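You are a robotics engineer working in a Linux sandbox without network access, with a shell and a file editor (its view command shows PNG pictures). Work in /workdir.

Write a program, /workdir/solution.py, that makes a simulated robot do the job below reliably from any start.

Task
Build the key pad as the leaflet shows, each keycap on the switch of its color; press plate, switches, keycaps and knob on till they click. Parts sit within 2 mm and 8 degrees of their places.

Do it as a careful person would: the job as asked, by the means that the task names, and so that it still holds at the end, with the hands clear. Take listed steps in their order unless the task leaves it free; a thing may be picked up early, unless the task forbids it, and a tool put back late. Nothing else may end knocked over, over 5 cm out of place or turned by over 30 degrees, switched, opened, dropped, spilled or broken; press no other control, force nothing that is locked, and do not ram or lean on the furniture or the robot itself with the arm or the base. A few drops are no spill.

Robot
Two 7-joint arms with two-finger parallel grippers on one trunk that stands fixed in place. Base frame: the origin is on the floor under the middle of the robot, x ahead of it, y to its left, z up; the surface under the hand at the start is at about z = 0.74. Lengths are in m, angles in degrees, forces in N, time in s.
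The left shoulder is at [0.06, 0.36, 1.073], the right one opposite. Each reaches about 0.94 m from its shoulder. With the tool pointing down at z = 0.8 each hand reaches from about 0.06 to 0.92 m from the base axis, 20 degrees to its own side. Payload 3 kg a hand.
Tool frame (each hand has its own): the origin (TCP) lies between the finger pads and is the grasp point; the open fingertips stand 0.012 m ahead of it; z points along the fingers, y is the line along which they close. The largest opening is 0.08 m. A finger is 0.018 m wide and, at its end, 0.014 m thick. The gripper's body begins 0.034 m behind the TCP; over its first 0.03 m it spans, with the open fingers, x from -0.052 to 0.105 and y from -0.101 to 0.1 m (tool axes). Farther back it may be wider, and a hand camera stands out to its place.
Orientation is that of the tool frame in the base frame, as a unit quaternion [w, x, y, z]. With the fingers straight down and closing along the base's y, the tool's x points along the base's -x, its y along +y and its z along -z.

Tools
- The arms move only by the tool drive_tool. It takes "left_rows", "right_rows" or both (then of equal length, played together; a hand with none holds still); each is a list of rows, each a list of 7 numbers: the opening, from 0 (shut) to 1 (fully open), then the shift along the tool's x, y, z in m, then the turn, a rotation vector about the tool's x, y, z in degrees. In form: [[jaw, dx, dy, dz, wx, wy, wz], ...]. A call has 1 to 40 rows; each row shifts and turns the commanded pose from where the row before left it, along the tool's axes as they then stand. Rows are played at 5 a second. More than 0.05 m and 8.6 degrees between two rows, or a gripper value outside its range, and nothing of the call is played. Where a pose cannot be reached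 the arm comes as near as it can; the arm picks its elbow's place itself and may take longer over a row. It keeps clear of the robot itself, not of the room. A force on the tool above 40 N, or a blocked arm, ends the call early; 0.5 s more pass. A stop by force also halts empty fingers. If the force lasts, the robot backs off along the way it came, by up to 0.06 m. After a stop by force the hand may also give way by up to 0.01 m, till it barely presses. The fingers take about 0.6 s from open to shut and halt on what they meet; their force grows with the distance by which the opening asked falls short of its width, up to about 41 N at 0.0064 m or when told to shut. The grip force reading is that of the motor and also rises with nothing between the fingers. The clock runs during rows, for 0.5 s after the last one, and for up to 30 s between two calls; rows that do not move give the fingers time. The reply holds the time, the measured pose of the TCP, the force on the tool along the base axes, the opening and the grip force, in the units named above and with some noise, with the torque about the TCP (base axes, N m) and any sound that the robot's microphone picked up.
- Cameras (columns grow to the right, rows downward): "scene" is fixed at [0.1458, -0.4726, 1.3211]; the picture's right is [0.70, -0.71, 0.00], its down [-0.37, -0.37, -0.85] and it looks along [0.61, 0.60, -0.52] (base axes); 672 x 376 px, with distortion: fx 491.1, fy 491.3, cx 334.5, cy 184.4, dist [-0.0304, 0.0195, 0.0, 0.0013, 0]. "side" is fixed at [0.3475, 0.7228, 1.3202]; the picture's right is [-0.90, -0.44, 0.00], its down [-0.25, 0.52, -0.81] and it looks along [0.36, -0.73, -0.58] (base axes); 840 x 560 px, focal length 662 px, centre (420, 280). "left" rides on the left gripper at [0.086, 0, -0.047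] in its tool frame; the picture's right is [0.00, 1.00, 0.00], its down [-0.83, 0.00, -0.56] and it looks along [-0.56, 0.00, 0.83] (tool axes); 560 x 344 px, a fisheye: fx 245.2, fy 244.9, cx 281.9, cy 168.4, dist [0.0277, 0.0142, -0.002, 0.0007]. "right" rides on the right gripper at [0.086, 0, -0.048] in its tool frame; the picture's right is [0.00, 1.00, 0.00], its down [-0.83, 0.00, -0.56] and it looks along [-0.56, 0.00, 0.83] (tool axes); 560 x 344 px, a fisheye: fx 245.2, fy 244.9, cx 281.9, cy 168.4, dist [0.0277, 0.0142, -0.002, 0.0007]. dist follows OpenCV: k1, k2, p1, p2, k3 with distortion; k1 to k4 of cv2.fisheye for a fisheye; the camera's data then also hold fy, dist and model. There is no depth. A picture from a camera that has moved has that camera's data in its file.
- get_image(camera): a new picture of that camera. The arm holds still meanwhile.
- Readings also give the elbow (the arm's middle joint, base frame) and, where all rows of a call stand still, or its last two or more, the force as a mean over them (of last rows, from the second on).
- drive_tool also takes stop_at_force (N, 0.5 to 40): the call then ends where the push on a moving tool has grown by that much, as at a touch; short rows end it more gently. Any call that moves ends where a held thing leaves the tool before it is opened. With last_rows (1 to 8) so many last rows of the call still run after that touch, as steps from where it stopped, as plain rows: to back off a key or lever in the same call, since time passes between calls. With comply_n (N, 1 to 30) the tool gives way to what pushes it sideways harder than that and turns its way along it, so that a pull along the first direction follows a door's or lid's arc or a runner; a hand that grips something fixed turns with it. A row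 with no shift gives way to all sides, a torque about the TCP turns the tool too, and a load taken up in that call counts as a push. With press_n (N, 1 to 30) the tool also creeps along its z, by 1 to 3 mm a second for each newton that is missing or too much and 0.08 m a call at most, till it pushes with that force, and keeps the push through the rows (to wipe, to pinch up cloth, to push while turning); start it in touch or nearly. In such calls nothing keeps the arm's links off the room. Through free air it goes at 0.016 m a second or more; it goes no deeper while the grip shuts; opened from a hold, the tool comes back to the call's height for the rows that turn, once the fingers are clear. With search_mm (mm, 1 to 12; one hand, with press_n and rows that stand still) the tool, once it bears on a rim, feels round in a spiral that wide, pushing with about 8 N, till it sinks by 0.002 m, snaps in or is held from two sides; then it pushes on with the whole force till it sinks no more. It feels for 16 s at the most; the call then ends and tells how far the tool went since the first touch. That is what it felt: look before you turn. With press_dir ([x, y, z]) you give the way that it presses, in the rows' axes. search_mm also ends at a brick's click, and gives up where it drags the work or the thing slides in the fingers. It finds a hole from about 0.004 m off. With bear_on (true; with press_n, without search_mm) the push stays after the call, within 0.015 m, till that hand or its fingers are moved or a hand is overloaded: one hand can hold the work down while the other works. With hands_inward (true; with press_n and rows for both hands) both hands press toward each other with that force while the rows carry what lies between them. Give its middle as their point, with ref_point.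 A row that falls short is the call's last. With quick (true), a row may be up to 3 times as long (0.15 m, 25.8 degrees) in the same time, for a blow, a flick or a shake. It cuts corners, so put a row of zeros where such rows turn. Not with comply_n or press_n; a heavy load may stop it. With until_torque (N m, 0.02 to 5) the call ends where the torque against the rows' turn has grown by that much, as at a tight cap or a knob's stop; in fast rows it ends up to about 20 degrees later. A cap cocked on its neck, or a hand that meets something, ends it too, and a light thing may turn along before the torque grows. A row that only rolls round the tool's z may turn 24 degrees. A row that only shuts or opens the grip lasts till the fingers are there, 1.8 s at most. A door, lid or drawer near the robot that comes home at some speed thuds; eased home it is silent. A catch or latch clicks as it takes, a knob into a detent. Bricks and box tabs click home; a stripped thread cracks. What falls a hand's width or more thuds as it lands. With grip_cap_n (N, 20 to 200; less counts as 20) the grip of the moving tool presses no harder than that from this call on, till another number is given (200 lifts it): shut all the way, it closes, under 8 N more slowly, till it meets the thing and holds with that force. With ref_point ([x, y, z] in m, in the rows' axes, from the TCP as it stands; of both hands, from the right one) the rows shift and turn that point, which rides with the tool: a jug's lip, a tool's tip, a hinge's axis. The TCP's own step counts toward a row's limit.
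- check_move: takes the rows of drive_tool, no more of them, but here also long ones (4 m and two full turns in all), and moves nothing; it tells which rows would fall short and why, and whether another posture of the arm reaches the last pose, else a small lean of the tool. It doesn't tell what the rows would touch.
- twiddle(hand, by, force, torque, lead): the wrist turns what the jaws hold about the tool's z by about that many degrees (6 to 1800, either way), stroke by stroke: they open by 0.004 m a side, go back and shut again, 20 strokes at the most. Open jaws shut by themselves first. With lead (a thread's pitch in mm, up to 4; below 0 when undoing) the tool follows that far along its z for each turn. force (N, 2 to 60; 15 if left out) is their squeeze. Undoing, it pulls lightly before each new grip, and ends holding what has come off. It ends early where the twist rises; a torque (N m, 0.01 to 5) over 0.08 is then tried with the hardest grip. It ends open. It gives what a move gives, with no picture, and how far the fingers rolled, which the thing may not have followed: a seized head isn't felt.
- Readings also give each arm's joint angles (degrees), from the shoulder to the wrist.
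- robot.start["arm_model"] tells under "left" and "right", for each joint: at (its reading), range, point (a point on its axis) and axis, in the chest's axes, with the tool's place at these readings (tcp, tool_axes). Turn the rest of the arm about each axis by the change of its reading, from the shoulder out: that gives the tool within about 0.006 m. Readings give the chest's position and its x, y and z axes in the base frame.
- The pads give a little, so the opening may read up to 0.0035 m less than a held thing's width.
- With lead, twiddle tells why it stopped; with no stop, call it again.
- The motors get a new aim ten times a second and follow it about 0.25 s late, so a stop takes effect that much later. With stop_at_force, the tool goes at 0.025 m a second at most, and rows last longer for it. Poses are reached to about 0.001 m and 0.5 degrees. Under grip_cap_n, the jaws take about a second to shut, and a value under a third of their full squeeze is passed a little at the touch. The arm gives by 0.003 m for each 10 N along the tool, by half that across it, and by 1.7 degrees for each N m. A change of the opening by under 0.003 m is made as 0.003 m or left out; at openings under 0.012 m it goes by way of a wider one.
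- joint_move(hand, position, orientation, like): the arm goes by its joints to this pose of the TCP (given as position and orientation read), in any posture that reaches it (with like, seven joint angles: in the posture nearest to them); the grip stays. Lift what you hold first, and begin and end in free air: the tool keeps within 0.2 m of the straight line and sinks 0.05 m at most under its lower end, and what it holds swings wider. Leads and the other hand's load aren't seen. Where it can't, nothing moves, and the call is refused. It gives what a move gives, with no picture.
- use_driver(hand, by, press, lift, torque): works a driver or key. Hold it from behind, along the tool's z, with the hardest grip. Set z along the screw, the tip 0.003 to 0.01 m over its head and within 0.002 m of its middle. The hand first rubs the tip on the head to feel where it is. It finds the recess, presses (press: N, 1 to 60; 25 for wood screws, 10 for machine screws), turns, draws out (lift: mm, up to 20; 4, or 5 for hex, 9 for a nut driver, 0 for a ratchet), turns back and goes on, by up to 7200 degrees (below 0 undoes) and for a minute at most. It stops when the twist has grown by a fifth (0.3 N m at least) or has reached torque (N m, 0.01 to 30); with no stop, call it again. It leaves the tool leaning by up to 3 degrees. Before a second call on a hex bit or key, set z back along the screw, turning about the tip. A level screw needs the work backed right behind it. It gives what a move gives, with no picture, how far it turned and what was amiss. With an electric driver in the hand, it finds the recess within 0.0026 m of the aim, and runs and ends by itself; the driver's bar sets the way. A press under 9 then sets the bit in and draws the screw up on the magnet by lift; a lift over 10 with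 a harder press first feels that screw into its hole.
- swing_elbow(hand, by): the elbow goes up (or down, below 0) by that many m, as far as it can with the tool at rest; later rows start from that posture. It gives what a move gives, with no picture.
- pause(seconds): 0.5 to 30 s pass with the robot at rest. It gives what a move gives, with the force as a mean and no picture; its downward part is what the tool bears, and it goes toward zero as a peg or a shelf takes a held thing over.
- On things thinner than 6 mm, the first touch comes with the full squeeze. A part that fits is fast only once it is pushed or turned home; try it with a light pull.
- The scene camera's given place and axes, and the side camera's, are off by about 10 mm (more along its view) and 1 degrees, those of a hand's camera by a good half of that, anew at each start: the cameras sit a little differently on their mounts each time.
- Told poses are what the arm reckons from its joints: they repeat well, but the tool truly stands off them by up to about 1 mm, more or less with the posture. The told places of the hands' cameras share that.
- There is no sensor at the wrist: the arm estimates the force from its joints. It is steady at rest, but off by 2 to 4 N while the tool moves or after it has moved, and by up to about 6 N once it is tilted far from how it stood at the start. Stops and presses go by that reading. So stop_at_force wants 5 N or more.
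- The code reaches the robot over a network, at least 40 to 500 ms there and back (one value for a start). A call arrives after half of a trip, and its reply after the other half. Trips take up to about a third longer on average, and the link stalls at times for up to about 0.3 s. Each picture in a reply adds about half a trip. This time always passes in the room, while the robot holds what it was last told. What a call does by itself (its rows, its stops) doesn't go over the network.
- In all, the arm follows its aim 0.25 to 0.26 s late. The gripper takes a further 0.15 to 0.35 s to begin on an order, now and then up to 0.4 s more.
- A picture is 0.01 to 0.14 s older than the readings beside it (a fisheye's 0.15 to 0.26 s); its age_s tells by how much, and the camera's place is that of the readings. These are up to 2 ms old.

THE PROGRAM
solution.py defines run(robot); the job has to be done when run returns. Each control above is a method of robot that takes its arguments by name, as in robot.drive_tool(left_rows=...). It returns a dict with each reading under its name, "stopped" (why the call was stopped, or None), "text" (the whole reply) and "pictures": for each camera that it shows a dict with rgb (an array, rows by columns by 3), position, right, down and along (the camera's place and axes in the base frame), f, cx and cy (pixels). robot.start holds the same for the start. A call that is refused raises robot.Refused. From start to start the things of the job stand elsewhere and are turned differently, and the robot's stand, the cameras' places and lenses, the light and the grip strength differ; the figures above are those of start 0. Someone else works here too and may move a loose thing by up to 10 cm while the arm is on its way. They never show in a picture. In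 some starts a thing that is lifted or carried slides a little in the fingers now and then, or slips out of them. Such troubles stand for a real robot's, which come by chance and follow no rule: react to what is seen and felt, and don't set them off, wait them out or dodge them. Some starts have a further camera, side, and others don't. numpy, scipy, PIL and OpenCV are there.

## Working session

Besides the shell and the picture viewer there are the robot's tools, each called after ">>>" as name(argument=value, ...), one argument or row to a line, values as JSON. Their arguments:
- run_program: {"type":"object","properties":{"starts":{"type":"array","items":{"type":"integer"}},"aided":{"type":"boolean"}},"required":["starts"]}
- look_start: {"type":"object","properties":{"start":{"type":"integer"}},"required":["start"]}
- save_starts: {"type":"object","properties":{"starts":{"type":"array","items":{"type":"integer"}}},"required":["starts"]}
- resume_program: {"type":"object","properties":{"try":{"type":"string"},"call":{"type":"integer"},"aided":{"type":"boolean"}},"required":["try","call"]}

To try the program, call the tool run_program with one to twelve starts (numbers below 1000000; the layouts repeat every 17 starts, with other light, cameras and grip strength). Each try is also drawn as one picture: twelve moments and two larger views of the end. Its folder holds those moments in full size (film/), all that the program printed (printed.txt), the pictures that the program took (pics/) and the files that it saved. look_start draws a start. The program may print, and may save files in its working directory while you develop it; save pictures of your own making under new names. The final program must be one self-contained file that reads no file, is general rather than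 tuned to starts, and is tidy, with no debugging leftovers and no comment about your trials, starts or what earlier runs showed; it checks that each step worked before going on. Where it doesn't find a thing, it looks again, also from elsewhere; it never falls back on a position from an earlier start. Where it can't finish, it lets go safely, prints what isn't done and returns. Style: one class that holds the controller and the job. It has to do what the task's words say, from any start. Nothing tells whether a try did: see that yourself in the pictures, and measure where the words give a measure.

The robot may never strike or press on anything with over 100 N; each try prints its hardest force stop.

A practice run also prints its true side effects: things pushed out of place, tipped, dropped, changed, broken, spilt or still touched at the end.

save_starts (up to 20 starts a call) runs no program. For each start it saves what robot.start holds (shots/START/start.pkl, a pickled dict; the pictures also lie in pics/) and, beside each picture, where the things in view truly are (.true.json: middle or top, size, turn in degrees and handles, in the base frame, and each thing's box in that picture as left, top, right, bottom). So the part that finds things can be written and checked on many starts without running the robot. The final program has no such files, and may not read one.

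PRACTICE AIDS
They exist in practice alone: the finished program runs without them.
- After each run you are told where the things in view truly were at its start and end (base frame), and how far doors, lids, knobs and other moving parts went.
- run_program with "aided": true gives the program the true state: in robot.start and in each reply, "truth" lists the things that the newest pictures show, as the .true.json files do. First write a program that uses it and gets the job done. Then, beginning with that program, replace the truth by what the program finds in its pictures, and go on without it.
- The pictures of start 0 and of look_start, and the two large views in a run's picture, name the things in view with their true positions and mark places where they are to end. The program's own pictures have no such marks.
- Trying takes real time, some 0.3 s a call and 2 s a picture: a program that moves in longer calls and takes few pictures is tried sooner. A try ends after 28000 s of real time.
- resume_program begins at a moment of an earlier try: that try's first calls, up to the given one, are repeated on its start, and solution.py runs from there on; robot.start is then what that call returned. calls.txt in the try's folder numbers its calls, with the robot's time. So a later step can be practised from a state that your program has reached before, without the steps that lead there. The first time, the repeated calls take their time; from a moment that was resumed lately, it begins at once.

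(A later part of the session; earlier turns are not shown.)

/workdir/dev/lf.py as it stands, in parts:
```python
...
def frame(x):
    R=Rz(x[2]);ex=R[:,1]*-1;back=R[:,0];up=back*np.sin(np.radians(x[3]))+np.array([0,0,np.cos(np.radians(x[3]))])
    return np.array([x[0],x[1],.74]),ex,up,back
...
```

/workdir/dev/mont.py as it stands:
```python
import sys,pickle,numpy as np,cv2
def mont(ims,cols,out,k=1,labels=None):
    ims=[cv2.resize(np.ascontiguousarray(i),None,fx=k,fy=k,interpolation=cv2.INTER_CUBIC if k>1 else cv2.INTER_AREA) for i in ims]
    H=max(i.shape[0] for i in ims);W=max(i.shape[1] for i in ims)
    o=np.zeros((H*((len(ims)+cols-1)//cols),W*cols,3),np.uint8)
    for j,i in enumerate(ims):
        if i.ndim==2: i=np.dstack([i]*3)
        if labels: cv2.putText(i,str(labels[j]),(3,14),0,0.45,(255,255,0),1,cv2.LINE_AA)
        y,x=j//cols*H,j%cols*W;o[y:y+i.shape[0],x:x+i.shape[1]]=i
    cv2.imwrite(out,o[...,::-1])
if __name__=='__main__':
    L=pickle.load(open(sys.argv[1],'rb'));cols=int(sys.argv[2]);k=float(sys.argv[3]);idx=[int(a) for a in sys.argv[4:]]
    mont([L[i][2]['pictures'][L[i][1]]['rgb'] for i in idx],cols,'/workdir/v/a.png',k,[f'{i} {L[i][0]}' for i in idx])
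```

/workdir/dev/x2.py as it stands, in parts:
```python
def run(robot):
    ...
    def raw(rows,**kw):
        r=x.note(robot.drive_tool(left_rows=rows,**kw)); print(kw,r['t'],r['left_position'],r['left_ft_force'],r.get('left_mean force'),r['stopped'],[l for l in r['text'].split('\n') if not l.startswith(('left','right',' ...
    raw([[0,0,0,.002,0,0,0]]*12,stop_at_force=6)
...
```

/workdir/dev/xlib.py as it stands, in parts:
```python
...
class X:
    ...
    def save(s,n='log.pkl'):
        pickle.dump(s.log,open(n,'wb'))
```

View /workdir/v/a.png

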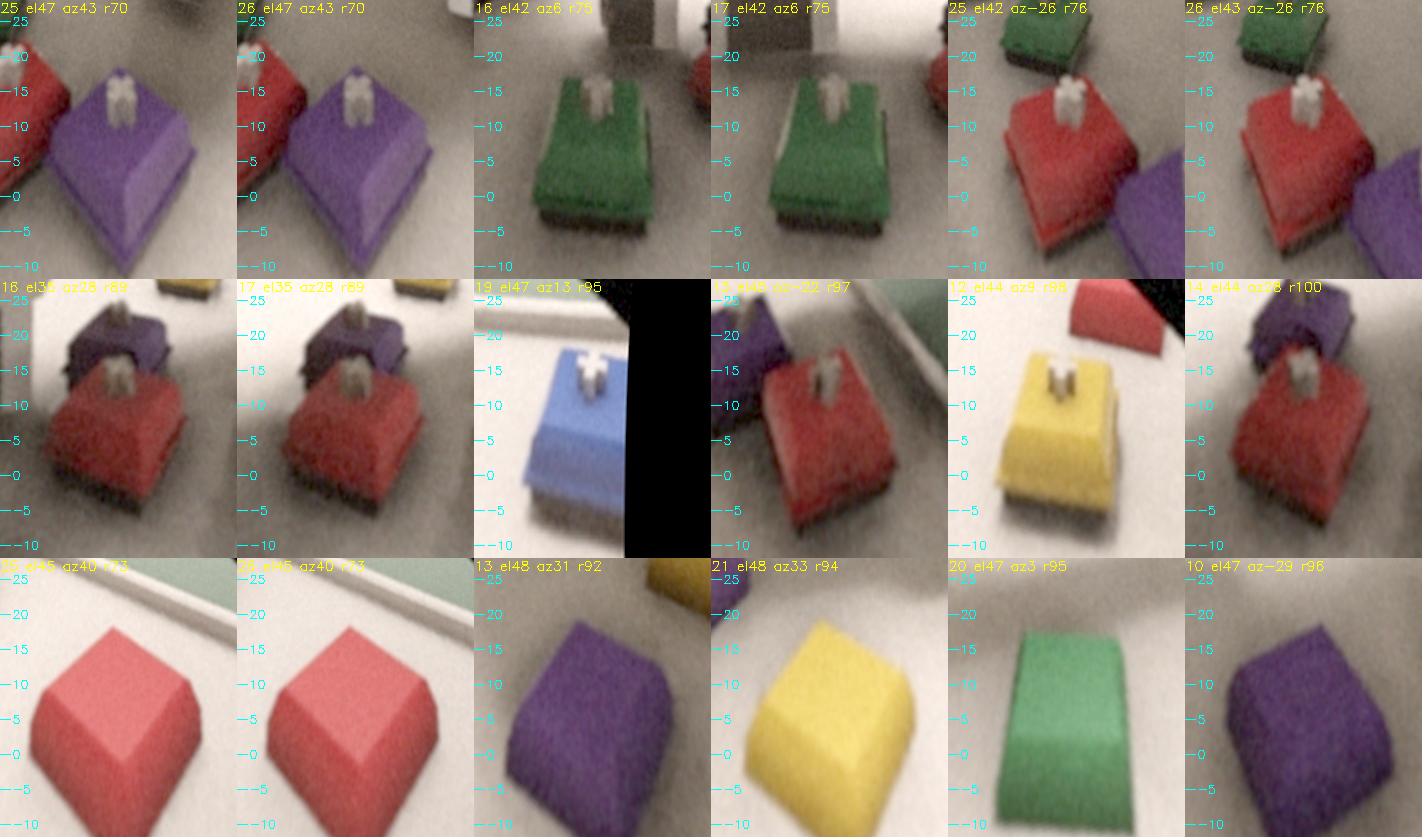

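View /workdir/v/b.png

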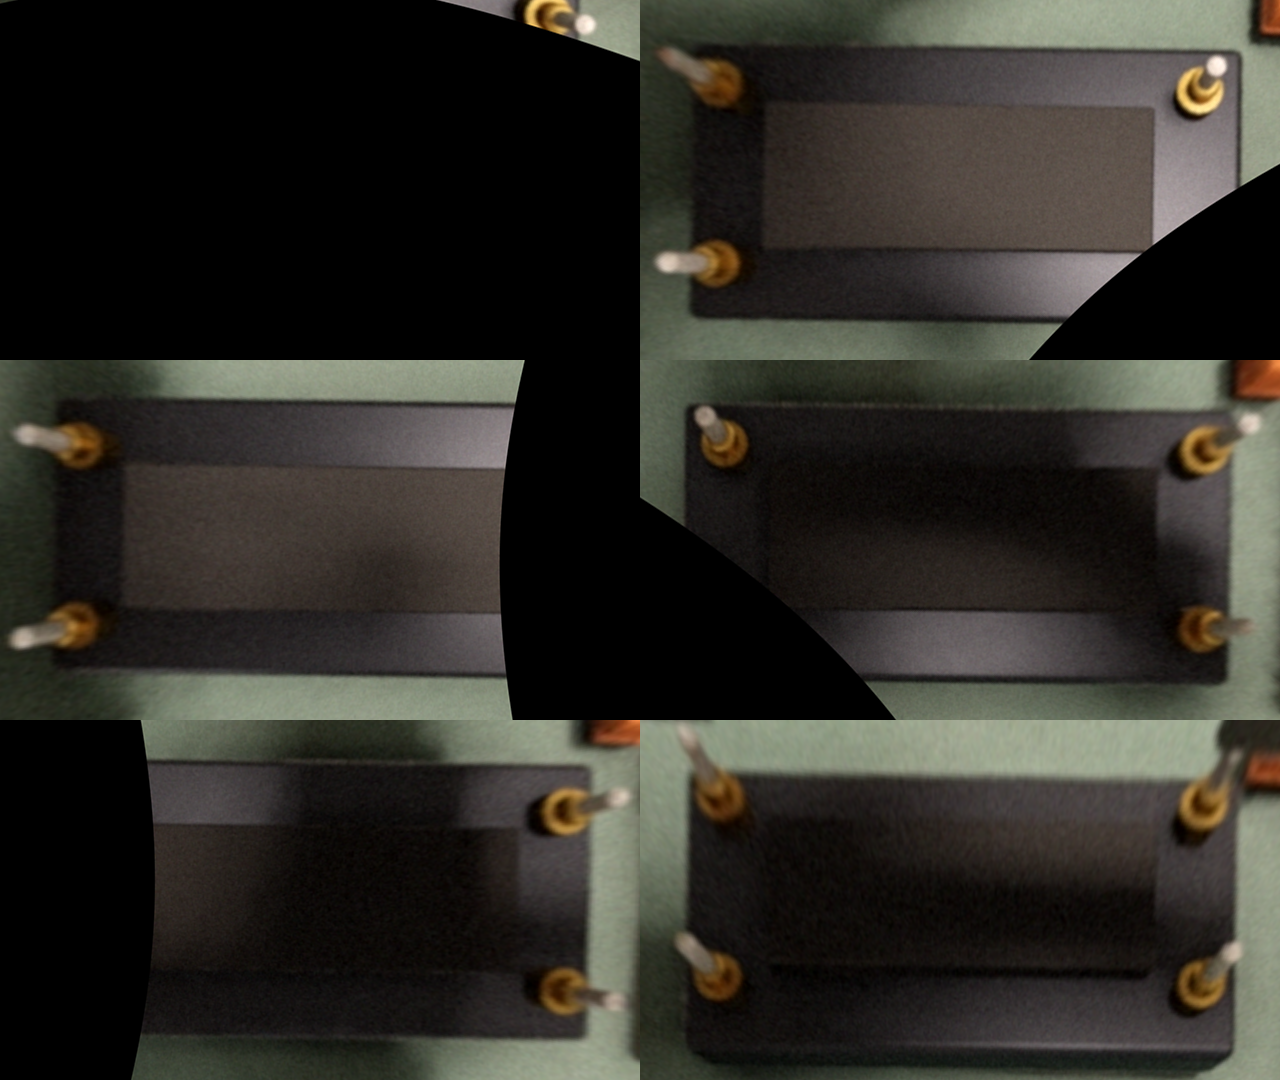

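```bash
mkdir -p /workdir/src; cd /workdir; cat > src/a_geom.py <<'E'
"""Builds the key pad: circuit board, plate, six switches, six keycaps and the knob.

Lengths are in metres; angles are in degrees unless they are parts of a rotation vector.
A body's frame has z up and its origin in the middle of its underside; for the board and
the plate it lies in the top face, with x toward the knob.
"""
from types import SimpleNamespace as Record

import cv2
import numpy as np
from scipy.spatial.transform import Rotation

MM = 1e-3
UP = np.array([0.0, 0.0, 1.0])
TOOL_DOWN = np.diag([-1.0, 1.0, -1.0])

# The kit.
KEYS = np.array([[x, y, 0] for y in (15, -15) for x in (-39, -13, 13)]) * MM
SHAFT = np.array([46, 0, 0]) * MM
POSTS = np.array([[x, y, 0] for x in (-59, 59) for y in (-22, 22)]) * MM
# Stacked tapers: (width at the foot, width at the top, z of the foot, z of the top), in mm.
TAPERS = {"switch": [(15.6, 15.6, 5.0, 6.0), (14.8, 12.4, 6.0, 11.0)],
          "keycap": [(18.0, 18.0, 0.0, 3.0), (18.0, 14.5, 3.0, 10.0)]}
BASE_SHAPE = [146.0, 74.0, 12.0, 11.0, 17.0]
KNOB_SHAPE = [10.0, 16.0, 10.0]

# The gripper.
TIP = 12.3 * MM


# ---------------------------------------------------------------------------- geometry

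def rot(axis, degrees):
    return Rotation.from_euler(axis, degrees, degrees=True).as_matrix()


def turn(vector):
    return Rotation.from_rotvec(vector).as_matrix()


def turn_of(matrix):
    return Rotation.from_matrix(matrix).as_rotvec()


def yaw_of(matrix):
    return np.degrees(np.arctan2(matrix[1, 0], matrix[0, 0]))


def tilt_of(matrix):
    return np.degrees(np.arccos(np.clip(matrix[2, 2], -1, 1)))


def wrap(degrees, period=360):
    return (degrees + period / 2) % period - period / 2


def norm(v):
    return np.linalg.norm(v, axis=-1)


def unit(v):
    return v / (norm(v)[..., None] + 1e-12)


def body(kind, p, R, colour=None):
    return Record(kind=kind, p=np.array(p, float), R=np.array(R, float), colour=colour, score=0.0)


def moved(thing, p=(0, 0, 0), R=np.eye(3)):
    """A copy of a body whose pose is given in the frame (p, R)."""
    return body(thing.kind, p + R @ thing.p, R @ thing.R, thing.colour)


def box(frame, low, high):
    """A box given by two corners (mm) in a frame: its middle, its axes and its half sizes."""
    low, high = np.array(low) * MM, np.array(high) * MM
    return frame.p + frame.R @ ((low + high) / 2), frame.R, np.abs(high - low) / 2


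def hidden(eye, points, boxes):
    """Which points the boxes hide from the eye."""
    out = np.zeros(len(points), bool)
    for middle, R, half in boxes:
        start, way = (eye - middle) @ R, (points - eye) @ R + 1e-12
        a, b = (-half - start) / way, (half - start) / way
        enter, leave = np.minimum(a, b).max(1), np.maximum(a, b).min(1)
        out |= (enter < leave) & (enter < 1) & (leave > 0)
    return out


def finger_boxes(tool, opening):
    g = opening / 2 / MM
    return [box(tool, (-w, s * (g + a), z0), (w, s * (g + b), z1)) for s in (-1, 1)
            for w, a, b, z0, z1 in ((10, 0.5, 15, -8, 13), (12, 6, 32, -40, -6))]


# ---------------------------------------------------------------------------- cameras

def make_view(picture):
    """A picture with its camera; 'light' is the picture in linear brightness."""
    u, _, vt = np.linalg.svd(np.array([picture["right"], picture["down"], picture["along"]], float).T)
    rgb = np.asarray(picture["rgb"], np.float32) / 255
    view = Record(told_p=np.array(picture["position"], float), told_R=u @ vt, rgb=rgb,
                  f=np.array([picture["f"], picture.get("fy", picture["f"])]),
                  c=np.array([picture["cx"], picture["cy"]]),
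                  k=np.array(picture.get("dist", np.zeros(5)), float),
                  fisheye=picture.get("model") == "fisheye",
                  light=cv2.GaussianBlur(rgb ** 2.2, (0, 0), 0.6), blocks=[])
    set_mount(view, np.zeros(6))
    return view


def set_mount(view, mount):
    """Corrects the camera's told place by a shift and a turn in its own axes."""
    view.p = view.told_p + view.told_R @ mount[:3]
    view.R = view.told_R @ turn(mount[3:])


def project(view, points):
    q = (np.asarray(points) - view.p) @ view.R
    k = view.k
    if view.fisheye:
        r = np.hypot(q[..., 0], q[..., 1]) + 1e-12
        t = np.arctan2(r, q[..., 2])
        s = t * t
        flat = q[..., :2] * (t * (1 + s * (k[0] + s * (k[1] + s * (k[2] + s * k[3])))) / r)[..., None]
    else:
        depth = np.maximum(q[..., 2], 1e-3)
        x, y = np.clip(q[..., 0] / depth, -2, 2), np.clip(q[..., 1] / depth, -2, 2)
        s = x * x + y * y
        g = np.maximum(1 + s * (k[0] + s * (k[1] + s * k[4])), 0.8)
        flat = np.stack([x * g + 2 * k[2] * x * y + k[3] * (s + 2 * x * x),
                         y * g + k[2] * (s + 2 * y * y) + 2 * k[3] * x * y], -1)
    return flat * view.f + view.c


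def in_picture(view, uv, margin=4):
    rows, cols = view.rgb.shape[:2]
    ok = (uv[..., 0] > margin) & (uv[..., 0] < cols - margin) & (uv[..., 1] > margin) & (uv[..., 1] < rows - margin)
    if view.fisheye:
        ok &= norm((uv - view.c) / view.f) < 1.12 - margin / view.f[0]
    return ok


def sample(image, uv):
    """The image's values at an array of pixel positions, rows by columns by 2."""
    return cv2.remap(image, uv.astype(np.float32), None, cv2.INTER_CUBIC, borderMode=cv2.BORDER_REPLICATE)


# ---------------------------------------------------------------------------- fitting edges

def square(middle, width, depth, z, count, share=0.7):
    """Points along the sides of a level rectangle (mm), with their outward normals."""
    points, normals = [], []
    for n, a, b in (((1, 0), width, depth), ((-1, 0), width, depth), ((0, 1), depth, width), ((0, -1), depth, width)):
        along = np.linspace(-share, share, count)[:, None] * b / 2 * np.array([-n[1], n[0], 0])
        points.append(middle + (along + np.array([n[0] * a / 2, n[1] * a / 2, z])) * MM)
        normals.append(np.tile([n[0], n[1], 0.0], (count, 1)))
    return np.vstack(points), np.vstack(normals)


def ring(middle, radius, z, count):
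    a = np.arange(count) * 2 * np.pi / count
    normals = np.c_[np.cos(a), np.sin(a), 0 * a]
    return middle + (radius * normals + z * UP) * MM, normals


def join(pieces):
    return tuple(np.concatenate(column) for column in zip(*pieces))


def level_edges(points, normals, keep=slice(None)):
    """Level edges as (points, tangents, the way out of the body)."""
    return points[keep], np.cross(UP, normals)[keep], normals[keep]


def taper_outline(eye, foot, top, z0, z1, count=7):
    """The edges of a square taper that lie on its outline as seen from the eye."""
    signs = np.array([[1, -1], [1, 1], [-1, 1], [-1, -1]]) / 2
    low, high = np.c_[signs * foot, [z0] * 4] * MM, np.c_[signs * top, [z1] * 4] * MM
    sides = unit(np.cross(np.roll(low, -1, 0) - low, high - low))
    edges = []
    for i in range(4):
        j = (i + 1) % 4
        edges += [(low[i], low[j], sides[i], -UP), (high[i], high[j], sides[i], UP),
                  (low[j], high[j], sides[i], sides[j])]
    pieces = [(np.zeros((0, 3)),) * 3]
    for a, b, n1, n2 in edges:
        if (n1 @ (eye - a) > 0) != (n2 @ (eye - a) > 0) and norm(b - a) > 2.5 * MM:
            steps = np.linspace(0.15, 0.85, count) if norm(b - a) > 9 * MM else np.linspace(0.3, 0.7, 3)
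            points = a + steps[:, None] * (b - a)
            pieces.append((points, np.tile(unit(b - a), (len(steps), 1)), np.tile(n1 + n2, (len(steps), 1))))
    return join(pieces), np.vstack([low, high])


def edges_of(thing, view):
    """The edges of a body that a view shows well, by cue: {cue: (points, tangents, ways out)}."""
    eye = (view.p - thing.p) @ thing.R

    def away(points, normals):
        return ((eye - points) * normals).sum(1) < 0

    if thing.kind == "plate":
        holes = [square(k, 14.3, 14.3, 0, 4, 0.6) for k in KEYS] + [square(SHAFT, 14.7, 14.7, 0, 4, 0.6)]
        points, normals = join([square(0 * UP, 132, 58, 0, 20, 0.9)] + [(p, -n) for p, n in holes])
        return {"bright": level_edges(points, normals, away(points, normals))}
    if thing.kind == "board":
        middles = KEYS * [0.996, 0.994, 0] - [0.15 * MM, 0, 0]
        return {"line": level_edges(*join([square(k, 11.93, 11.93, 0, 4, 0.6) for k in middles]))}
    if thing.kind == "base":
        length, width, height, flange, level = BASE_SHAPE
        points, normals = square(0 * UP, length, width, height, 24, 0.85)
        rings, out = join([ring(post, flange / 2, level, 20) for post in POSTS])
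        behind = (unit((rings - eye) * [1, 1, 0]) * out).sum(1) > 0.6
        return {"dark": level_edges(points, normals, away(points, normals)),
                "brass": level_edges(rings, out, ~behind)}
    if thing.kind == "knob":
        radius, height, side = KNOB_SHAPE
        rim = level_edges(*ring(0 * UP, radius, height, 40))
        rim = tuple(column[away(rim[0], rim[2])] for column in rim)
        pieces, reach = [rim], np.hypot(*eye[:2])
        if reach > 2 * side * MM:
            for sign in (-1, 1):
                a = np.arctan2(eye[1], eye[0]) + sign * np.arccos(side * MM / reach)
                out = np.tile([np.cos(a), np.sin(a), 0], (6, 1))
                pieces.append(((out * side + np.outer(np.linspace(4, 14, 6), UP)) * MM, np.tile(UP, (6, 1)), out))
        return {"any": join(pieces)}
    outlines = [taper_outline(eye, *taper) for taper in TAPERS[thing.kind]]
    hulls = [cv2.convexHull(project(view, corners @ thing.R.T + thing.p).astype(np.float32)) for _, corners in outlines]
    pieces = []
    for (edges, _), other in zip(outlines, hulls[::-1]):
        uv = project(view, edges[0] @ thing.R.T + thing.p)
        keep = np.array([cv2.pointPolygonTest(other, (float(u), float(v)), True) < 0.1 for u, v in uv], bool)
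        if thing.kind == "switch":
            keep &= ~hidden(eye, edges[0], [(13.2 * MM * UP, np.eye(3), np.array([3.2, 3.2, 2.8]) * MM)])
        pieces.append(tuple(column[keep] for column in edges))
    return {"colour": join(pieces)}


def inner_colour(thing, view):
    """The colour that a switch or keycap has in a view, as a unit vector."""
    z = TAPERS[thing.kind][-1][3]
    points = np.vstack([ring(0 * UP, 4.5, z, 12)[0], ring(0 * UP, 4.5, z - 4, 12)[0]])
    colours = sample(view.light, project(view, points @ thing.R.T + thing.p)[None])[0]
    return unit(np.median(unit(np.maximum(colours, 1e-5)), 0))


def find_edges(view, uv, normals, cue, reach, colour=None):
    """Searches along each normal for the edge; gives its offset (px) and how clear it is (0 to 1)."""
    steps = np.arange(-reach - 2.5, reach + 2.51, 0.25)
    across = np.c_[-normals[:, 1], normals[:, 0]][:, None]
    line = uv[:, None] + steps[None, :, None] * normals[:, None]
    light = np.maximum(sum(sample(view.light, line + o * across) for o in (-0.9, 0, 0.9)) / 3, 0)
    if cue in ("colour", "brass"):
        colour = unit(np.array([1.0, 0.45, 0.06])) if cue == "brass" else colour
        outside = unit(light[:, -5:].mean(1) + 0.004)
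        apart = colour - outside * (outside @ colour)[:, None]
        value = np.einsum("nsc,nc->ns", light, apart / np.maximum(norm(apart), 0.25)[:, None])
    else:
        value = light.mean(2)
    if cue == "line":
        strength = value[:, 10:-10] - (value[:, :-20] + value[:, 20:]) / 2
    else:
        strength = (value[:, :-8] - value[:, 8:])[:, 6:-6]
        strength = {"dark": -strength, "any": np.abs(strength)}.get(cue, strength)
    offsets, rows = steps[10:-10], np.arange(len(uv))
    best = np.clip((strength * (1 - 0.4 * (offsets / reach) ** 2)).argmax(1), 1, len(offsets) - 2)
    for _ in range(3):
        best = np.clip(best + (strength[rows, best + 1] > strength[rows, best]).astype(int)
                       - (strength[rows, best - 1] > strength[rows, best]), 1, len(offsets) - 2)
    a, b, c = (strength[rows, best + d] for d in (-1, 0, 1))
    shift = np.clip(0.5 * (a - c) / np.minimum(a - 2 * b + c, -1e-9), -1, 1)
    level = light.mean(2)[rows, best + 10]
    clear = np.clip(b / ({"any": 0.12, "colour": 0.2}.get(cue, 0.3) * level + 0.003) - 0.15, 0, 1)
    return offsets[best] + 0.25 * shift, clear * (b >= np.maximum(a, c))


def observe(thing, view, reach):
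    """Matches a body's edges in a view: (points of the body, normals, pixels, weights)."""
    pieces = [(np.zeros((0, 3)), np.zeros((0, 2)), np.zeros((0, 2)), np.zeros(0))]
    for cue, (points, tangents, ways) in edges_of(thing, view).items():
        world = points @ thing.R.T + thing.p
        uv = project(view, world)
        keep = in_picture(view, uv) & ~hidden(view.p, world, view.blocks)
        if not keep.any():
            continue
        points, world, uv = points[keep], world[keep], uv[keep]
        tangents = project(view, world + tangents[keep] @ thing.R.T * 1e-4) - uv
        normals = unit(np.c_[tangents[:, 1], -tangents[:, 0]])
        normals *= np.sign(((project(view, world + ways[keep] @ thing.R.T * 1e-4) - uv) * normals).sum(1))[:, None]
        colour = inner_colour(thing, view) if cue == "colour" else None
        offsets, clear = find_edges(view, uv, normals, cue, reach, colour)
        pieces.append((points, normals, uv + offsets[:, None] * normals, clear))
    return join(pieces)


def fit(things, views, slack, reaches=(5, 3, 2, 1.5), mount=None):
    """Moves bodies until their edges lie on those in the views.

    slack says how far the first poses may be off: x, y, z in mm, then degrees about these
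    axes. A mount that is given is refined along with the poses. Each body gets a score:
    the share of its visible edges that were found where they belong.
    """
    size = 6 * len(things) + 6
    sigma = np.r_[np.tile(np.r_[np.array(slack[:3]) * MM, np.radians(slack[3:])], len(things)),
                  np.r_[[8 * MM] * 3, [0.015] * 3] * (mount is not None)] + 1e-7
    total = np.zeros(size)
    if mount is not None:
        total[-6:] = mount
    for reach in reaches:
        matches = [(i, view, observe(thing, view, reach)) for i, thing in enumerate(things) for view in views]
        for _ in range(4):
            hessian, slope = np.diag(sigma ** -2), total / sigma ** 2
            found, seen = np.zeros(len(things)), np.zeros(len(things))
            for i, view, (points, normals, pixels, clear) in matches:
                arms = points @ things[i].R.T
                world = arms + things[i].p
                uv = project(view, world)
                error = ((uv - pixels) * normals).sum(1)
                pull = np.stack([((project(view, world + 1e-5 * e) - uv) * normals).sum(1) for e in np.eye(3)], 1) * 1e5
                rows = np.zeros((len(error), size))
                rows[:, 6 * i:6 * i + 6] = np.c_[pull, np.cross(arms, pull)]
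                rows[:, -6:] = -np.c_[pull @ view.told_R, np.cross(world - view.p, pull) @ view.R]
                weight = clear / (1 + (error / (0.3 * reach)) ** 2) / (0.35 * reach) ** 2
                hessian += rows.T @ (rows * weight[:, None])
                slope += rows.T @ (weight * error)
                found[i] += ((np.abs(error) < 0.8) & (clear > 0.2)).sum()
                seen[i] += len(error)
            step = -sigma * np.linalg.solve(hessian * np.outer(sigma, sigma), slope * sigma)
            total += step
            for i, thing in enumerate(things):
                thing.p = thing.p + step[6 * i:6 * i + 3]
                thing.R = turn(step[6 * i + 3:6 * i + 6]) @ thing.R
                thing.score, thing.edges = found[i] / max(seen[i], 8), int(found[i])
            if mount is not None:
                mount[:] = total[-6:]
                for view in views:
                    set_mount(view, mount)
E
cat > dev/tl.py <<'E'
"""dev helpers: load the sources, draw overlays"""
import sys,pickle,glob,json,time
sys.path.insert(0,'/workdir/dev')
from mont import mont
for _f in sorted(glob.glob('/workdir/src/[a-y]_*.py')): exec(compile(open(_f).read(),_f,'exec'))
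np.set_printoptions(suppress=True,linewidth=170,precision=3)
def logview(e,mount=None):
    tag,h,r=e[:3];v=make_view(r['pictures'][h])
    if mount is not None:set_mount(v,mount)
    if h+'_position' in r:
        q=r[h+'_orientation'];v.tool=body('tool',r[h+'_position'],Rotation.from_quat([q[1],q[2],q[3],q[0]]).as_matrix())
        v.blocks=finger_boxes(v.tool,r[h+'_gripper_width'])
    return v
def overlay(v,things,k=4,size=None,reach=1.5,gamma=.7):
    things=things if isinstance(things,list) else [things]
    im=cv2.resize((255*v.rgb**gamma).astype(np.uint8),None,fx=k,fy=k,interpolation=cv2.INTER_CUBIC)
    for t in things:
        P,n,q,w=observe(t,v,reach);uv=project(v,P@t.R.T+t.p)
        for a,b,c,m in zip(uv,q,w,n):
            good=abs((a-b)@m)<.8 and c>.2
            cv2.circle(im,tuple(np.round((a+.5)*k-.5).astype(int).tolist()),1,(0,255,255) if good else (255,0,255),-1)
    if size:
        u=(project(v,things[0].p+things[0].R@UP*.007)*k).astype(int);s=int(size*k//2)
        im=np.pad(im,((s,s),(s,s),(0,0)));u=np.clip(u,0,[im.shape[1]-2*s,im.shape[0]-2*s]);im=im[u[1]:u[1]+2*s,u[0]:u[0]+2*s]
    return np.ascontiguousarray(im)
def tbody(t):
    n=t['name'];p=np.array(t['centre'],float);R=rot('z',t['yaw'])
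    if n=='switch plate': p[2]=t['foot_top_z'][1];return body('plate',p,R)
    if n=='pad circuit board': p[2]-=.0098;return body('board',p,R)
    p[2]=t['foot_top_z'][0]
    if n=='pad base': return body('base',p,R)
    if n=='volume knob': return body('knob',p,R)
    return body(n.split()[1],p,R,n.split()[0])
E
cat > dev/shape.py <<'E'
from tl import *
import tl
from scipy.optimize import least_squares
L=pickle.load(open('/workdir/runs/004_start3/log.pkl','rb'));L3=pickle.load(open('/workdir/runs/003_start3/log.pkl','rb'))
T={t['name']:t for t in L[18][2]['truth']};T.update({t['name']:t for t in L[0][2]['truth'] if t['name'] not in T})
mount=np.load('/tmp/cal3Lb.npy')[:6].copy()
V=[logview(e,mount) for e in L[:9]];pl=tbody(T['switch plate'])
t0=time.time();fit([pl],V,(5,5,5,3,3,3),mount=mount);print(time.time()-t0,mount[:3]*1e3,np.degrees(mount[3:]),pl.p,yaw_of(pl.R),pl.score)
P,n,q,w=join([(o[0],o[1],((project(v,o[0]@pl.R.T+pl.p)-o[2])*o[1]).sum(1),o[3]) for v in V for o in [observe(pl,v,1.5)]])
out=(abs(P[:,0])>.065)|(abs(P[:,1])>.028);print('bias outline',np.median(q[out]),'holes',np.median(q[~out]),np.median(abs(q)))
np.save('/tmp/m3L.npy',mount)
V=[logview(e,mount) for e in L[10:]]
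ims=[]
for kind in ('switch','keycap'):
    B=[tbody(t) for n,t in T.items() if n.endswith(kind)]
    near=lambda b:[v for v in V if norm(v.p-b.p)<.11]
    B=[b for b in B if len(near(b))>2]
    for b in B: fit([b],near(b),(3,3,.2,0,0,5))
    a=TAPERS[kind];x0=np.array([a[0][0],a[0][2],a[0][3],a[1][0],a[1][1],a[1][3]]) if kind=='switch' else np.array([a[0][0],a[0][2],a[0][3],a[1][1],a[1][3]])
    def setx(x): TAPERS[kind]=[(x[0],x[0],x[1],x[2]),(x[3],x[4],x[2],x[5])] if kind=='switch' else [(x[0],x[0],x[1],x[2]),(x[0],x[3],x[2],x[4])]
    def cost(x):
        setx(x);c=[]
        for b in B:
            for v in near(b):
                P,n,q,w=observe(b,v,2);e=((project(v,P@b.R.T+b.p)-q)*n).sum(1);c.append(np.minimum(abs(e),1)[w>.3])
        return np.concatenate(c).mean()
    x=x0.copy()
    for st in (.6,.4,.3,.2,.1,.1):
        for j in range(len(x)):
            c=cost(x)
            for sg in (1,-1):
                while True:
                    y=x.copy();y[j]+=sg*st;cy=cost(y)
                    if cy<c-1e-4:x,c=y,cy
                    else:break
        setx(x)
        for b in B: fit([b],near(b),(3,3,.01,0,0,5),(2,1.5))
    print(kind,x,c,[(b.colour,b.p.round(4),round(yaw_of(b.R),1),round(b.score,2)) for b in B])
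    for b in B[:4]:
        for v in near(b)[::3][:3]: ims.append(overlay(v,b,3,85))
mont(ims[:24],6,'/workdir/v/a.png')
E
python3 dev/shape.py
```

```text
0.10000038146972656 [-4.899 -1.869  5.58 ] [-0.304  0.303 -0.637] [0.651 0.311 0.759] -91.99278153471487 0.9833169774288518
bias outline -0.006518307141869339 holes 0.055681910365237355 0.17874881624879774
switch [15.6  4.9  5.6 15.7 12.4 11. ] 0.4849363061521364 [('red', array([ 0.607, -0.065,  0.744]), np.float64(86.6), np.float64(0.69)), ('yellow', array([ 0.616, -0.126,  0.744]), np.float64(-89.6), np.float64(0.83)), ('blue', array([ 0.659, -0.162,  0.744]), np.float64(-8.2), np.float64(0.73)), ('green', array([ 0.617, -0.037,  0.744]), np.float64(-47.9), np.float64(0.42)), ('purple', array([ 0.615, -0.082,  0.744]), np.float64(-89.1), np.float64(0.41))]
keycap [18.  -0.3  5.5 14.6  9.9] 0.40294517931695756 [('red', array([ 0.609, -0.156,  0.744]), np.float64(-7.2), np.float64(0.97)), ('yellow', array([ 0.685, -0.082,  0.744]), np.float64(13.9), np.float64(0.73)), ('orange', array([ 0.677, -0.126,  0.744]), np.float64(-29.0), np.float64(0.81)), ('purple', array([ 0.68 , -0.045,  0.744]), np.float64(-164.9), np.float64(0.43))]
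```

View /workdir/v/a.png

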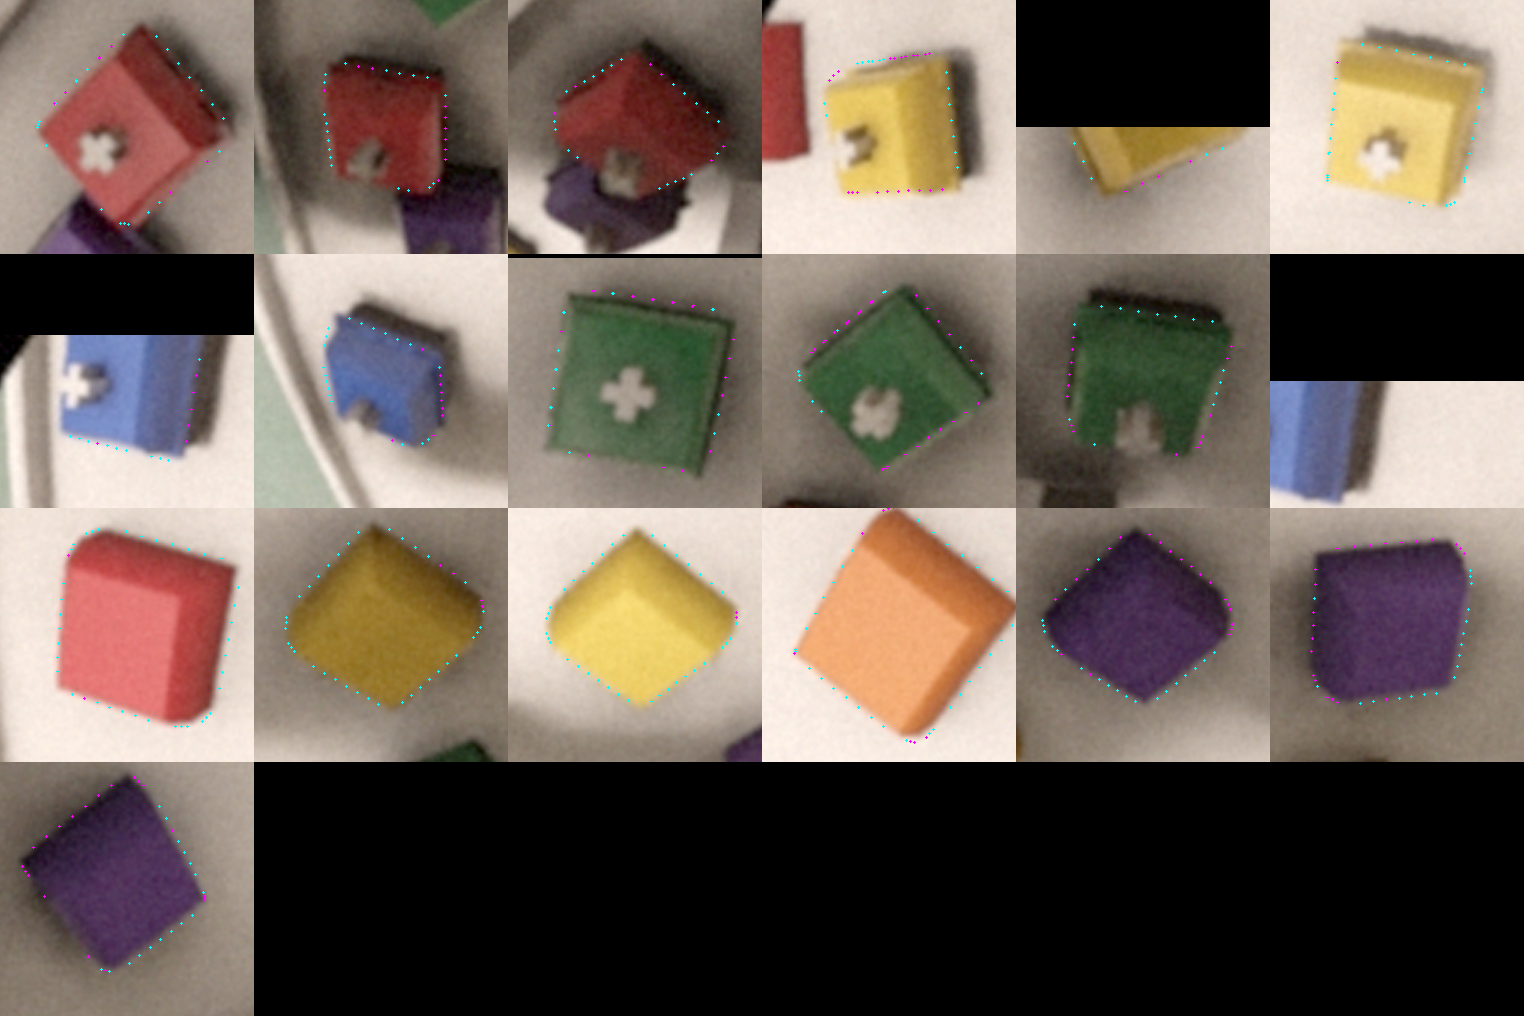

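```bash
cd /workdir; python3 - <<'E'
s=open('src/a_geom.py').read()
old=s[s.index('    if cue in ("colour", "brass"):\n        colour = unit'):s.index('    else:\n        value = light.mean(2)')]
new='''    if cue == "colour" and reach <= 2:
        value = np.einsum("nsc,nc->ns", light, unit(light[:, 2:9].mean(1) - light[:, -9:-2].mean(1)))
    elif cue in ("colour", "brass"):
        light = np.sqrt(light)
        colour = unit(np.sqrt([1.0, 0.45, 0.06] if cue == "brass" else colour))
        outside = unit(light[:, -5:].mean(1) + 0.05)
        apart = colour - outside * (outside @ colour)[:, None]
        value = np.einsum("nsc,nc->ns", light, apart / np.maximum(norm(apart), 0.15)[:, None])
'''
s=s.replace(old,new)
s=s.replace('''({"any": 0.12, "colour": 0.2}.get(cue, 0.3) * level + 0.003)''','''({"any": 0.12, "colour": 0.2, "brass": 0.2}.get(cue, 0.3) * level + 0.003)''')
open('src/a_geom.py','w').write(s)
E
cat >> dev/shape.py <<'E'
def tune(B,near,x,setx,slack,steps=(.6,.4,.3,.2,.1,.1)):
    def cost(x):
        setx(x);c=[]
        for b in B:
            for v in near(b):
                P,n,q,w=observe(b,v,2);e=((project(v,P@b.R.T+b.p)-q)*n).sum(1);c.append(np.minimum(abs(e),1)[w>.3])
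        return np.concatenate(c).mean()
    for st in steps:
        for j in range(len(x)):
            c=cost(x)
            for sg in (1,-1):
                while True:
                    y=x.copy();y[j]+=sg*st;cy=cost(y)
                    if cy<c-1e-4:x,c=y,cy
                    else:break
        setx(x)
        for b in B: fit([b],near(b),slack,(3,2,1.5))
    print(x,c,[(b.kind,b.p*1e3,round(yaw_of(b.R),2),round(b.score,2)) for b in B])
V3=[logview(e,mount) for e in L3[2:7]]
b=body('base',[.627,.096,.7402],rot('z',-87));fit([b],V3,(3,3,.01,0,0,3),(8,5,3,2,1.5))
def sx(x): BASE_SHAPE[:]=x
tune([b],lambda b:V3,np.array(BASE_SHAPE),sx,(3,3,.01,0,0,3))
mont([overlay(v,b,1.5) for v in V3[:4]],2,'/workdir/v/b.png')
k=tbody(T['volume knob']);VK=[v for v in V if norm(v.p-k.p)<.2];fit([k],VK,(3,3,.01,0,0,0))
def sx(x): KNOB_SHAPE[:]=x
tune([k],lambda b:VK,np.array(KNOB_SHAPE),sx,(3,3,.01,0,0,0))
E
python3 dev/shape.py
```

```text
0.11156654357910156 [-4.899 -1.869  5.58 ] [-0.304  0.303 -0.637] [0.651 0.311 0.759] -91.99278153471487 0.9833169774288518
bias outline -0.006518307141869339 holes 0.055681910365237355 0.17874881624879774
switch [15.7  5.   6.5 14.8 12.4 11. ] 0.47997684626719395 [('red', array([ 0.607, -0.065,  0.744]), np.float64(86.9), np.float64(0.68)), ('yellow', array([ 0.616, -0.125,  0.744]), np.float64(-89.9), np.float64(0.82)), ('blue', array([ 0.659, -0.161,  0.744]), np.float64(-7.4), np.float64(0.81)), ('green', array([ 0.617, -0.037,  0.744]), np.float64(-49.7), np.float64(0.53)), ('purple', array([ 0.615, -0.082,  0.744]), np.float64(-90.2), np.float64(0.65))]
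keycap [18.  -0.1  5.1 14.6  9.8] 0.35025944228765454 [('red', array([ 0.609, -0.157,  0.744]), np.float64(-7.1), np.float64(0.98)), ('yellow', array([ 0.685, -0.082,  0.744]), np.float64(14.1), np.float64(0.9)), ('orange', array([ 0.678, -0.126,  0.744]), np.float64(-29.2), np.float64(0.75)), ('purple', array([ 0.68 , -0.045,  0.744]), np.float64(-164.5), np.float64(0.92))]
[144.6  74.   12.   10.   17. ] 0.4820454079131735 [('base', array([627.715,  95.669, 740.162]), np.float64(-87.59), np.float64(0.52))]
[10.4 16.  10.4] 0.46228742721989874 [('knob', array([ 733.91 , -162.217,  744.027]), np.float64(115.0), np.float64(0.66))]
```

View /workdir/v/b.png

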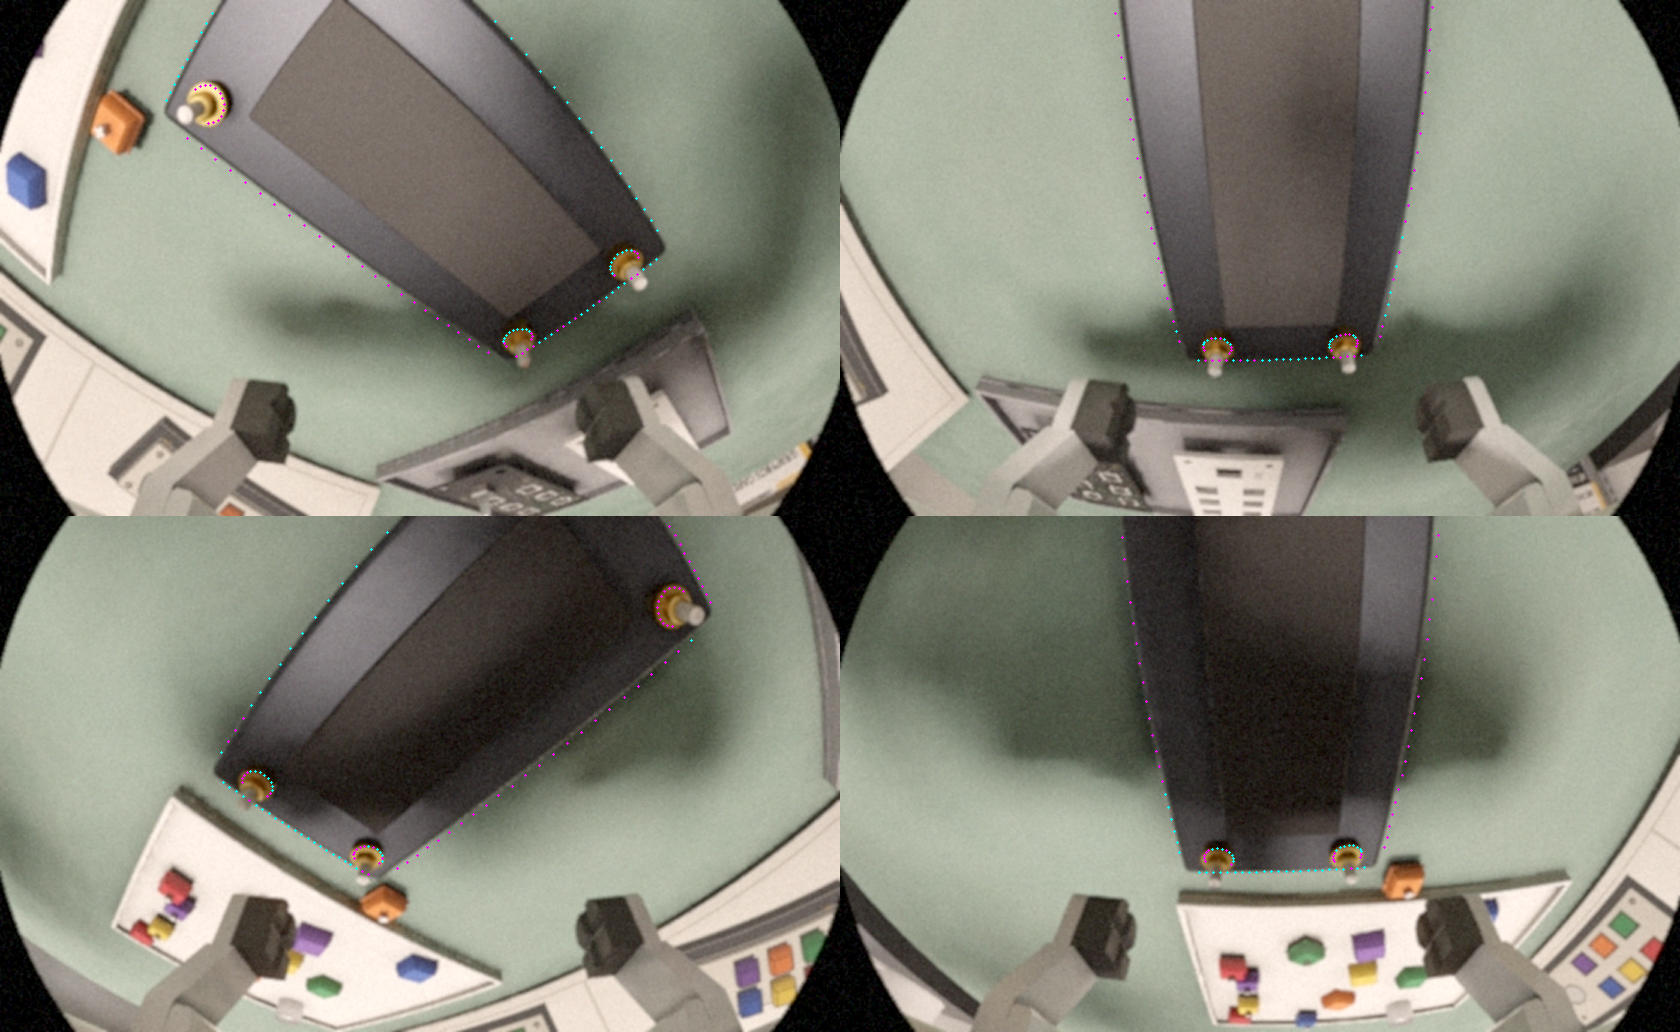

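```bash
cd /workdir; python3 - <<'E'
s=open('src/a_geom.py').read()
s=s.replace('''        length, width, height, flange, level = BASE_SHAPE
        points, normals = square(0 * UP, length, width, height, 24, 0.85)
''','''        length, width, height, fillet, flange, level = BASE_SHAPE
        points, normals = square(0 * UP, length - 2 * fillet, width - 2 * fillet, height - fillet, 24, 0.85)
        beyond = away(points, normals)
        graze = np.cross(np.cross(UP, normals), points - eye)
        points = points + unit(graze) * np.sign((graze * normals).sum(1))[:, None] * fillet * MM
''').replace('''{"dark": level_edges(points, normals, away(points, normals)),''','''{"dark": level_edges(points, normals, beyond),''')
s=s.replace('BASE_SHAPE = [146.0, 74.0, 12.0, 11.0, 17.0]','BASE_SHAPE = [146.0, 74.0, 10.0, 2.0, 11.0, 17.0]')
s=s.replace('(15.6, 15.6, 5.0, 6.0), (14.8, 12.4, 6.0, 11.0)','(15.6, 15.6, 5.0, 6.0), (14.8, 12.4, 6.0, 11.0)').replace('[(18.0, 18.0, 0.0, 3.0), (18.0, 14.5, 3.0, 10.0)]','[(18.0, 18.0, 0.0, 5.0), (18.0, 14.5, 5.0, 9.9)]').replace('KNOB_SHAPE = [10.0, 16.0, 10.0]','KNOB_SHAPE = [10.3, 16.0, 10.4]')
open('src/a_geom.py','w').write(s)
E
cat > dev/shape2.py <<'E'
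from tl import *
from scipy.optimize import least_squares
L3=pickle.load(open('/workdir/runs/003_start3/log.pkl','rb'));mount=np.load('/tmp/m3L.npy')
V3=[logview(e,mount) for e in L3[2:7]]
x=np.r_[627.2,95.7,-87.5,BASE_SHAPE]
def setx(x):
    BASE_SHAPE[:]=x[3:];return body('base',[x[0]/1e3,x[1]/1e3,.7402],rot('z',x[2]))
for reach in (6,4,3,2,2,2):
    b=setx(x);obs=[observe(b,v,reach) for v in V3]
    idx=[]
    for v,o in zip(V3,obs):
        A=join(list(edges_of(b,v).values()))[0];idx.append(norm(o[0][:,None]-A[None]).argmin(1))
    def res(x):
        b=setx(x);r=[]
        for v,o in zip(V3,obs):
            A=join(list(edges_of(b,v).values()))[0];A=A[norm(o[0][:,None]-A[None]).argmin(1)]
            r.append(((project(v,A@b.R.T+b.p)-o[2])*o[1]).sum(1)*o[3])
        return np.concatenate(r+[[(x[6]-2)*.5]])
    s=least_squares(res,x,loss='soft_l1',f_scale=.4);x=s.x;print(x,np.median(abs(s.fun)))
b=setx(x)
for v in V3:
    c=setx(x);fit([c],[v],(3,3,.01,0,0,3),(2,1.5));print((c.p-b.p)*1e3,yaw_of(c.R)-x[2],c.score)
ims=[]
for v in V3[:3]:
    im=overlay(v,b,5)
    for P in POSTS:
        u=(project(v,b.p+b.R@(P+UP*.02))*5).astype(int)
        if u.min()>130 and u[0]<2600: ims.append(im[u[1]-130:u[1]+130,u[0]-130:u[0]+130])
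mont(ims,4,'/workdir/v/b.png')
E
python3 dev/shape2.py
```

```text
[627.346  95.556 -87.582 145.895  73.938  14.379   5.545  11.207  17.784] 0.29722578151821805
[627.34   95.583 -87.586 146.035  73.951  14.62    5.938  11.31   17.845] 0.2652068408606605
[627.343  95.6   -87.59  146.088  73.946  14.595   5.895  11.311  17.834] 0.25031996277618396
[627.34   95.592 -87.588 146.003  73.908  14.533   5.715  11.315  17.814] 0.2515411074618514
[627.342  95.59  -87.589 146.001  73.912  14.534   5.723  11.315  17.813] 0.24913095219223053
[627.339  95.595 -87.593 146.005  73.91   14.528   5.711  11.319  17.819] 0.24580485946625943
[ 0.049 -0.005  0.   ] 0.08811077407385426 0.8706896551724138
[0.157 0.134 0.002] -0.0012467829973275002 0.7872340425531915
[-0.079 -0.202 -0.005] 0.04554942535911266 0.7807017543859649
[-0.088  0.118 -0.   ] -0.025142484274510934 0.7872340425531915
[0.125 0.033 0.004] -0.0034790567402325223 0.8984375
```

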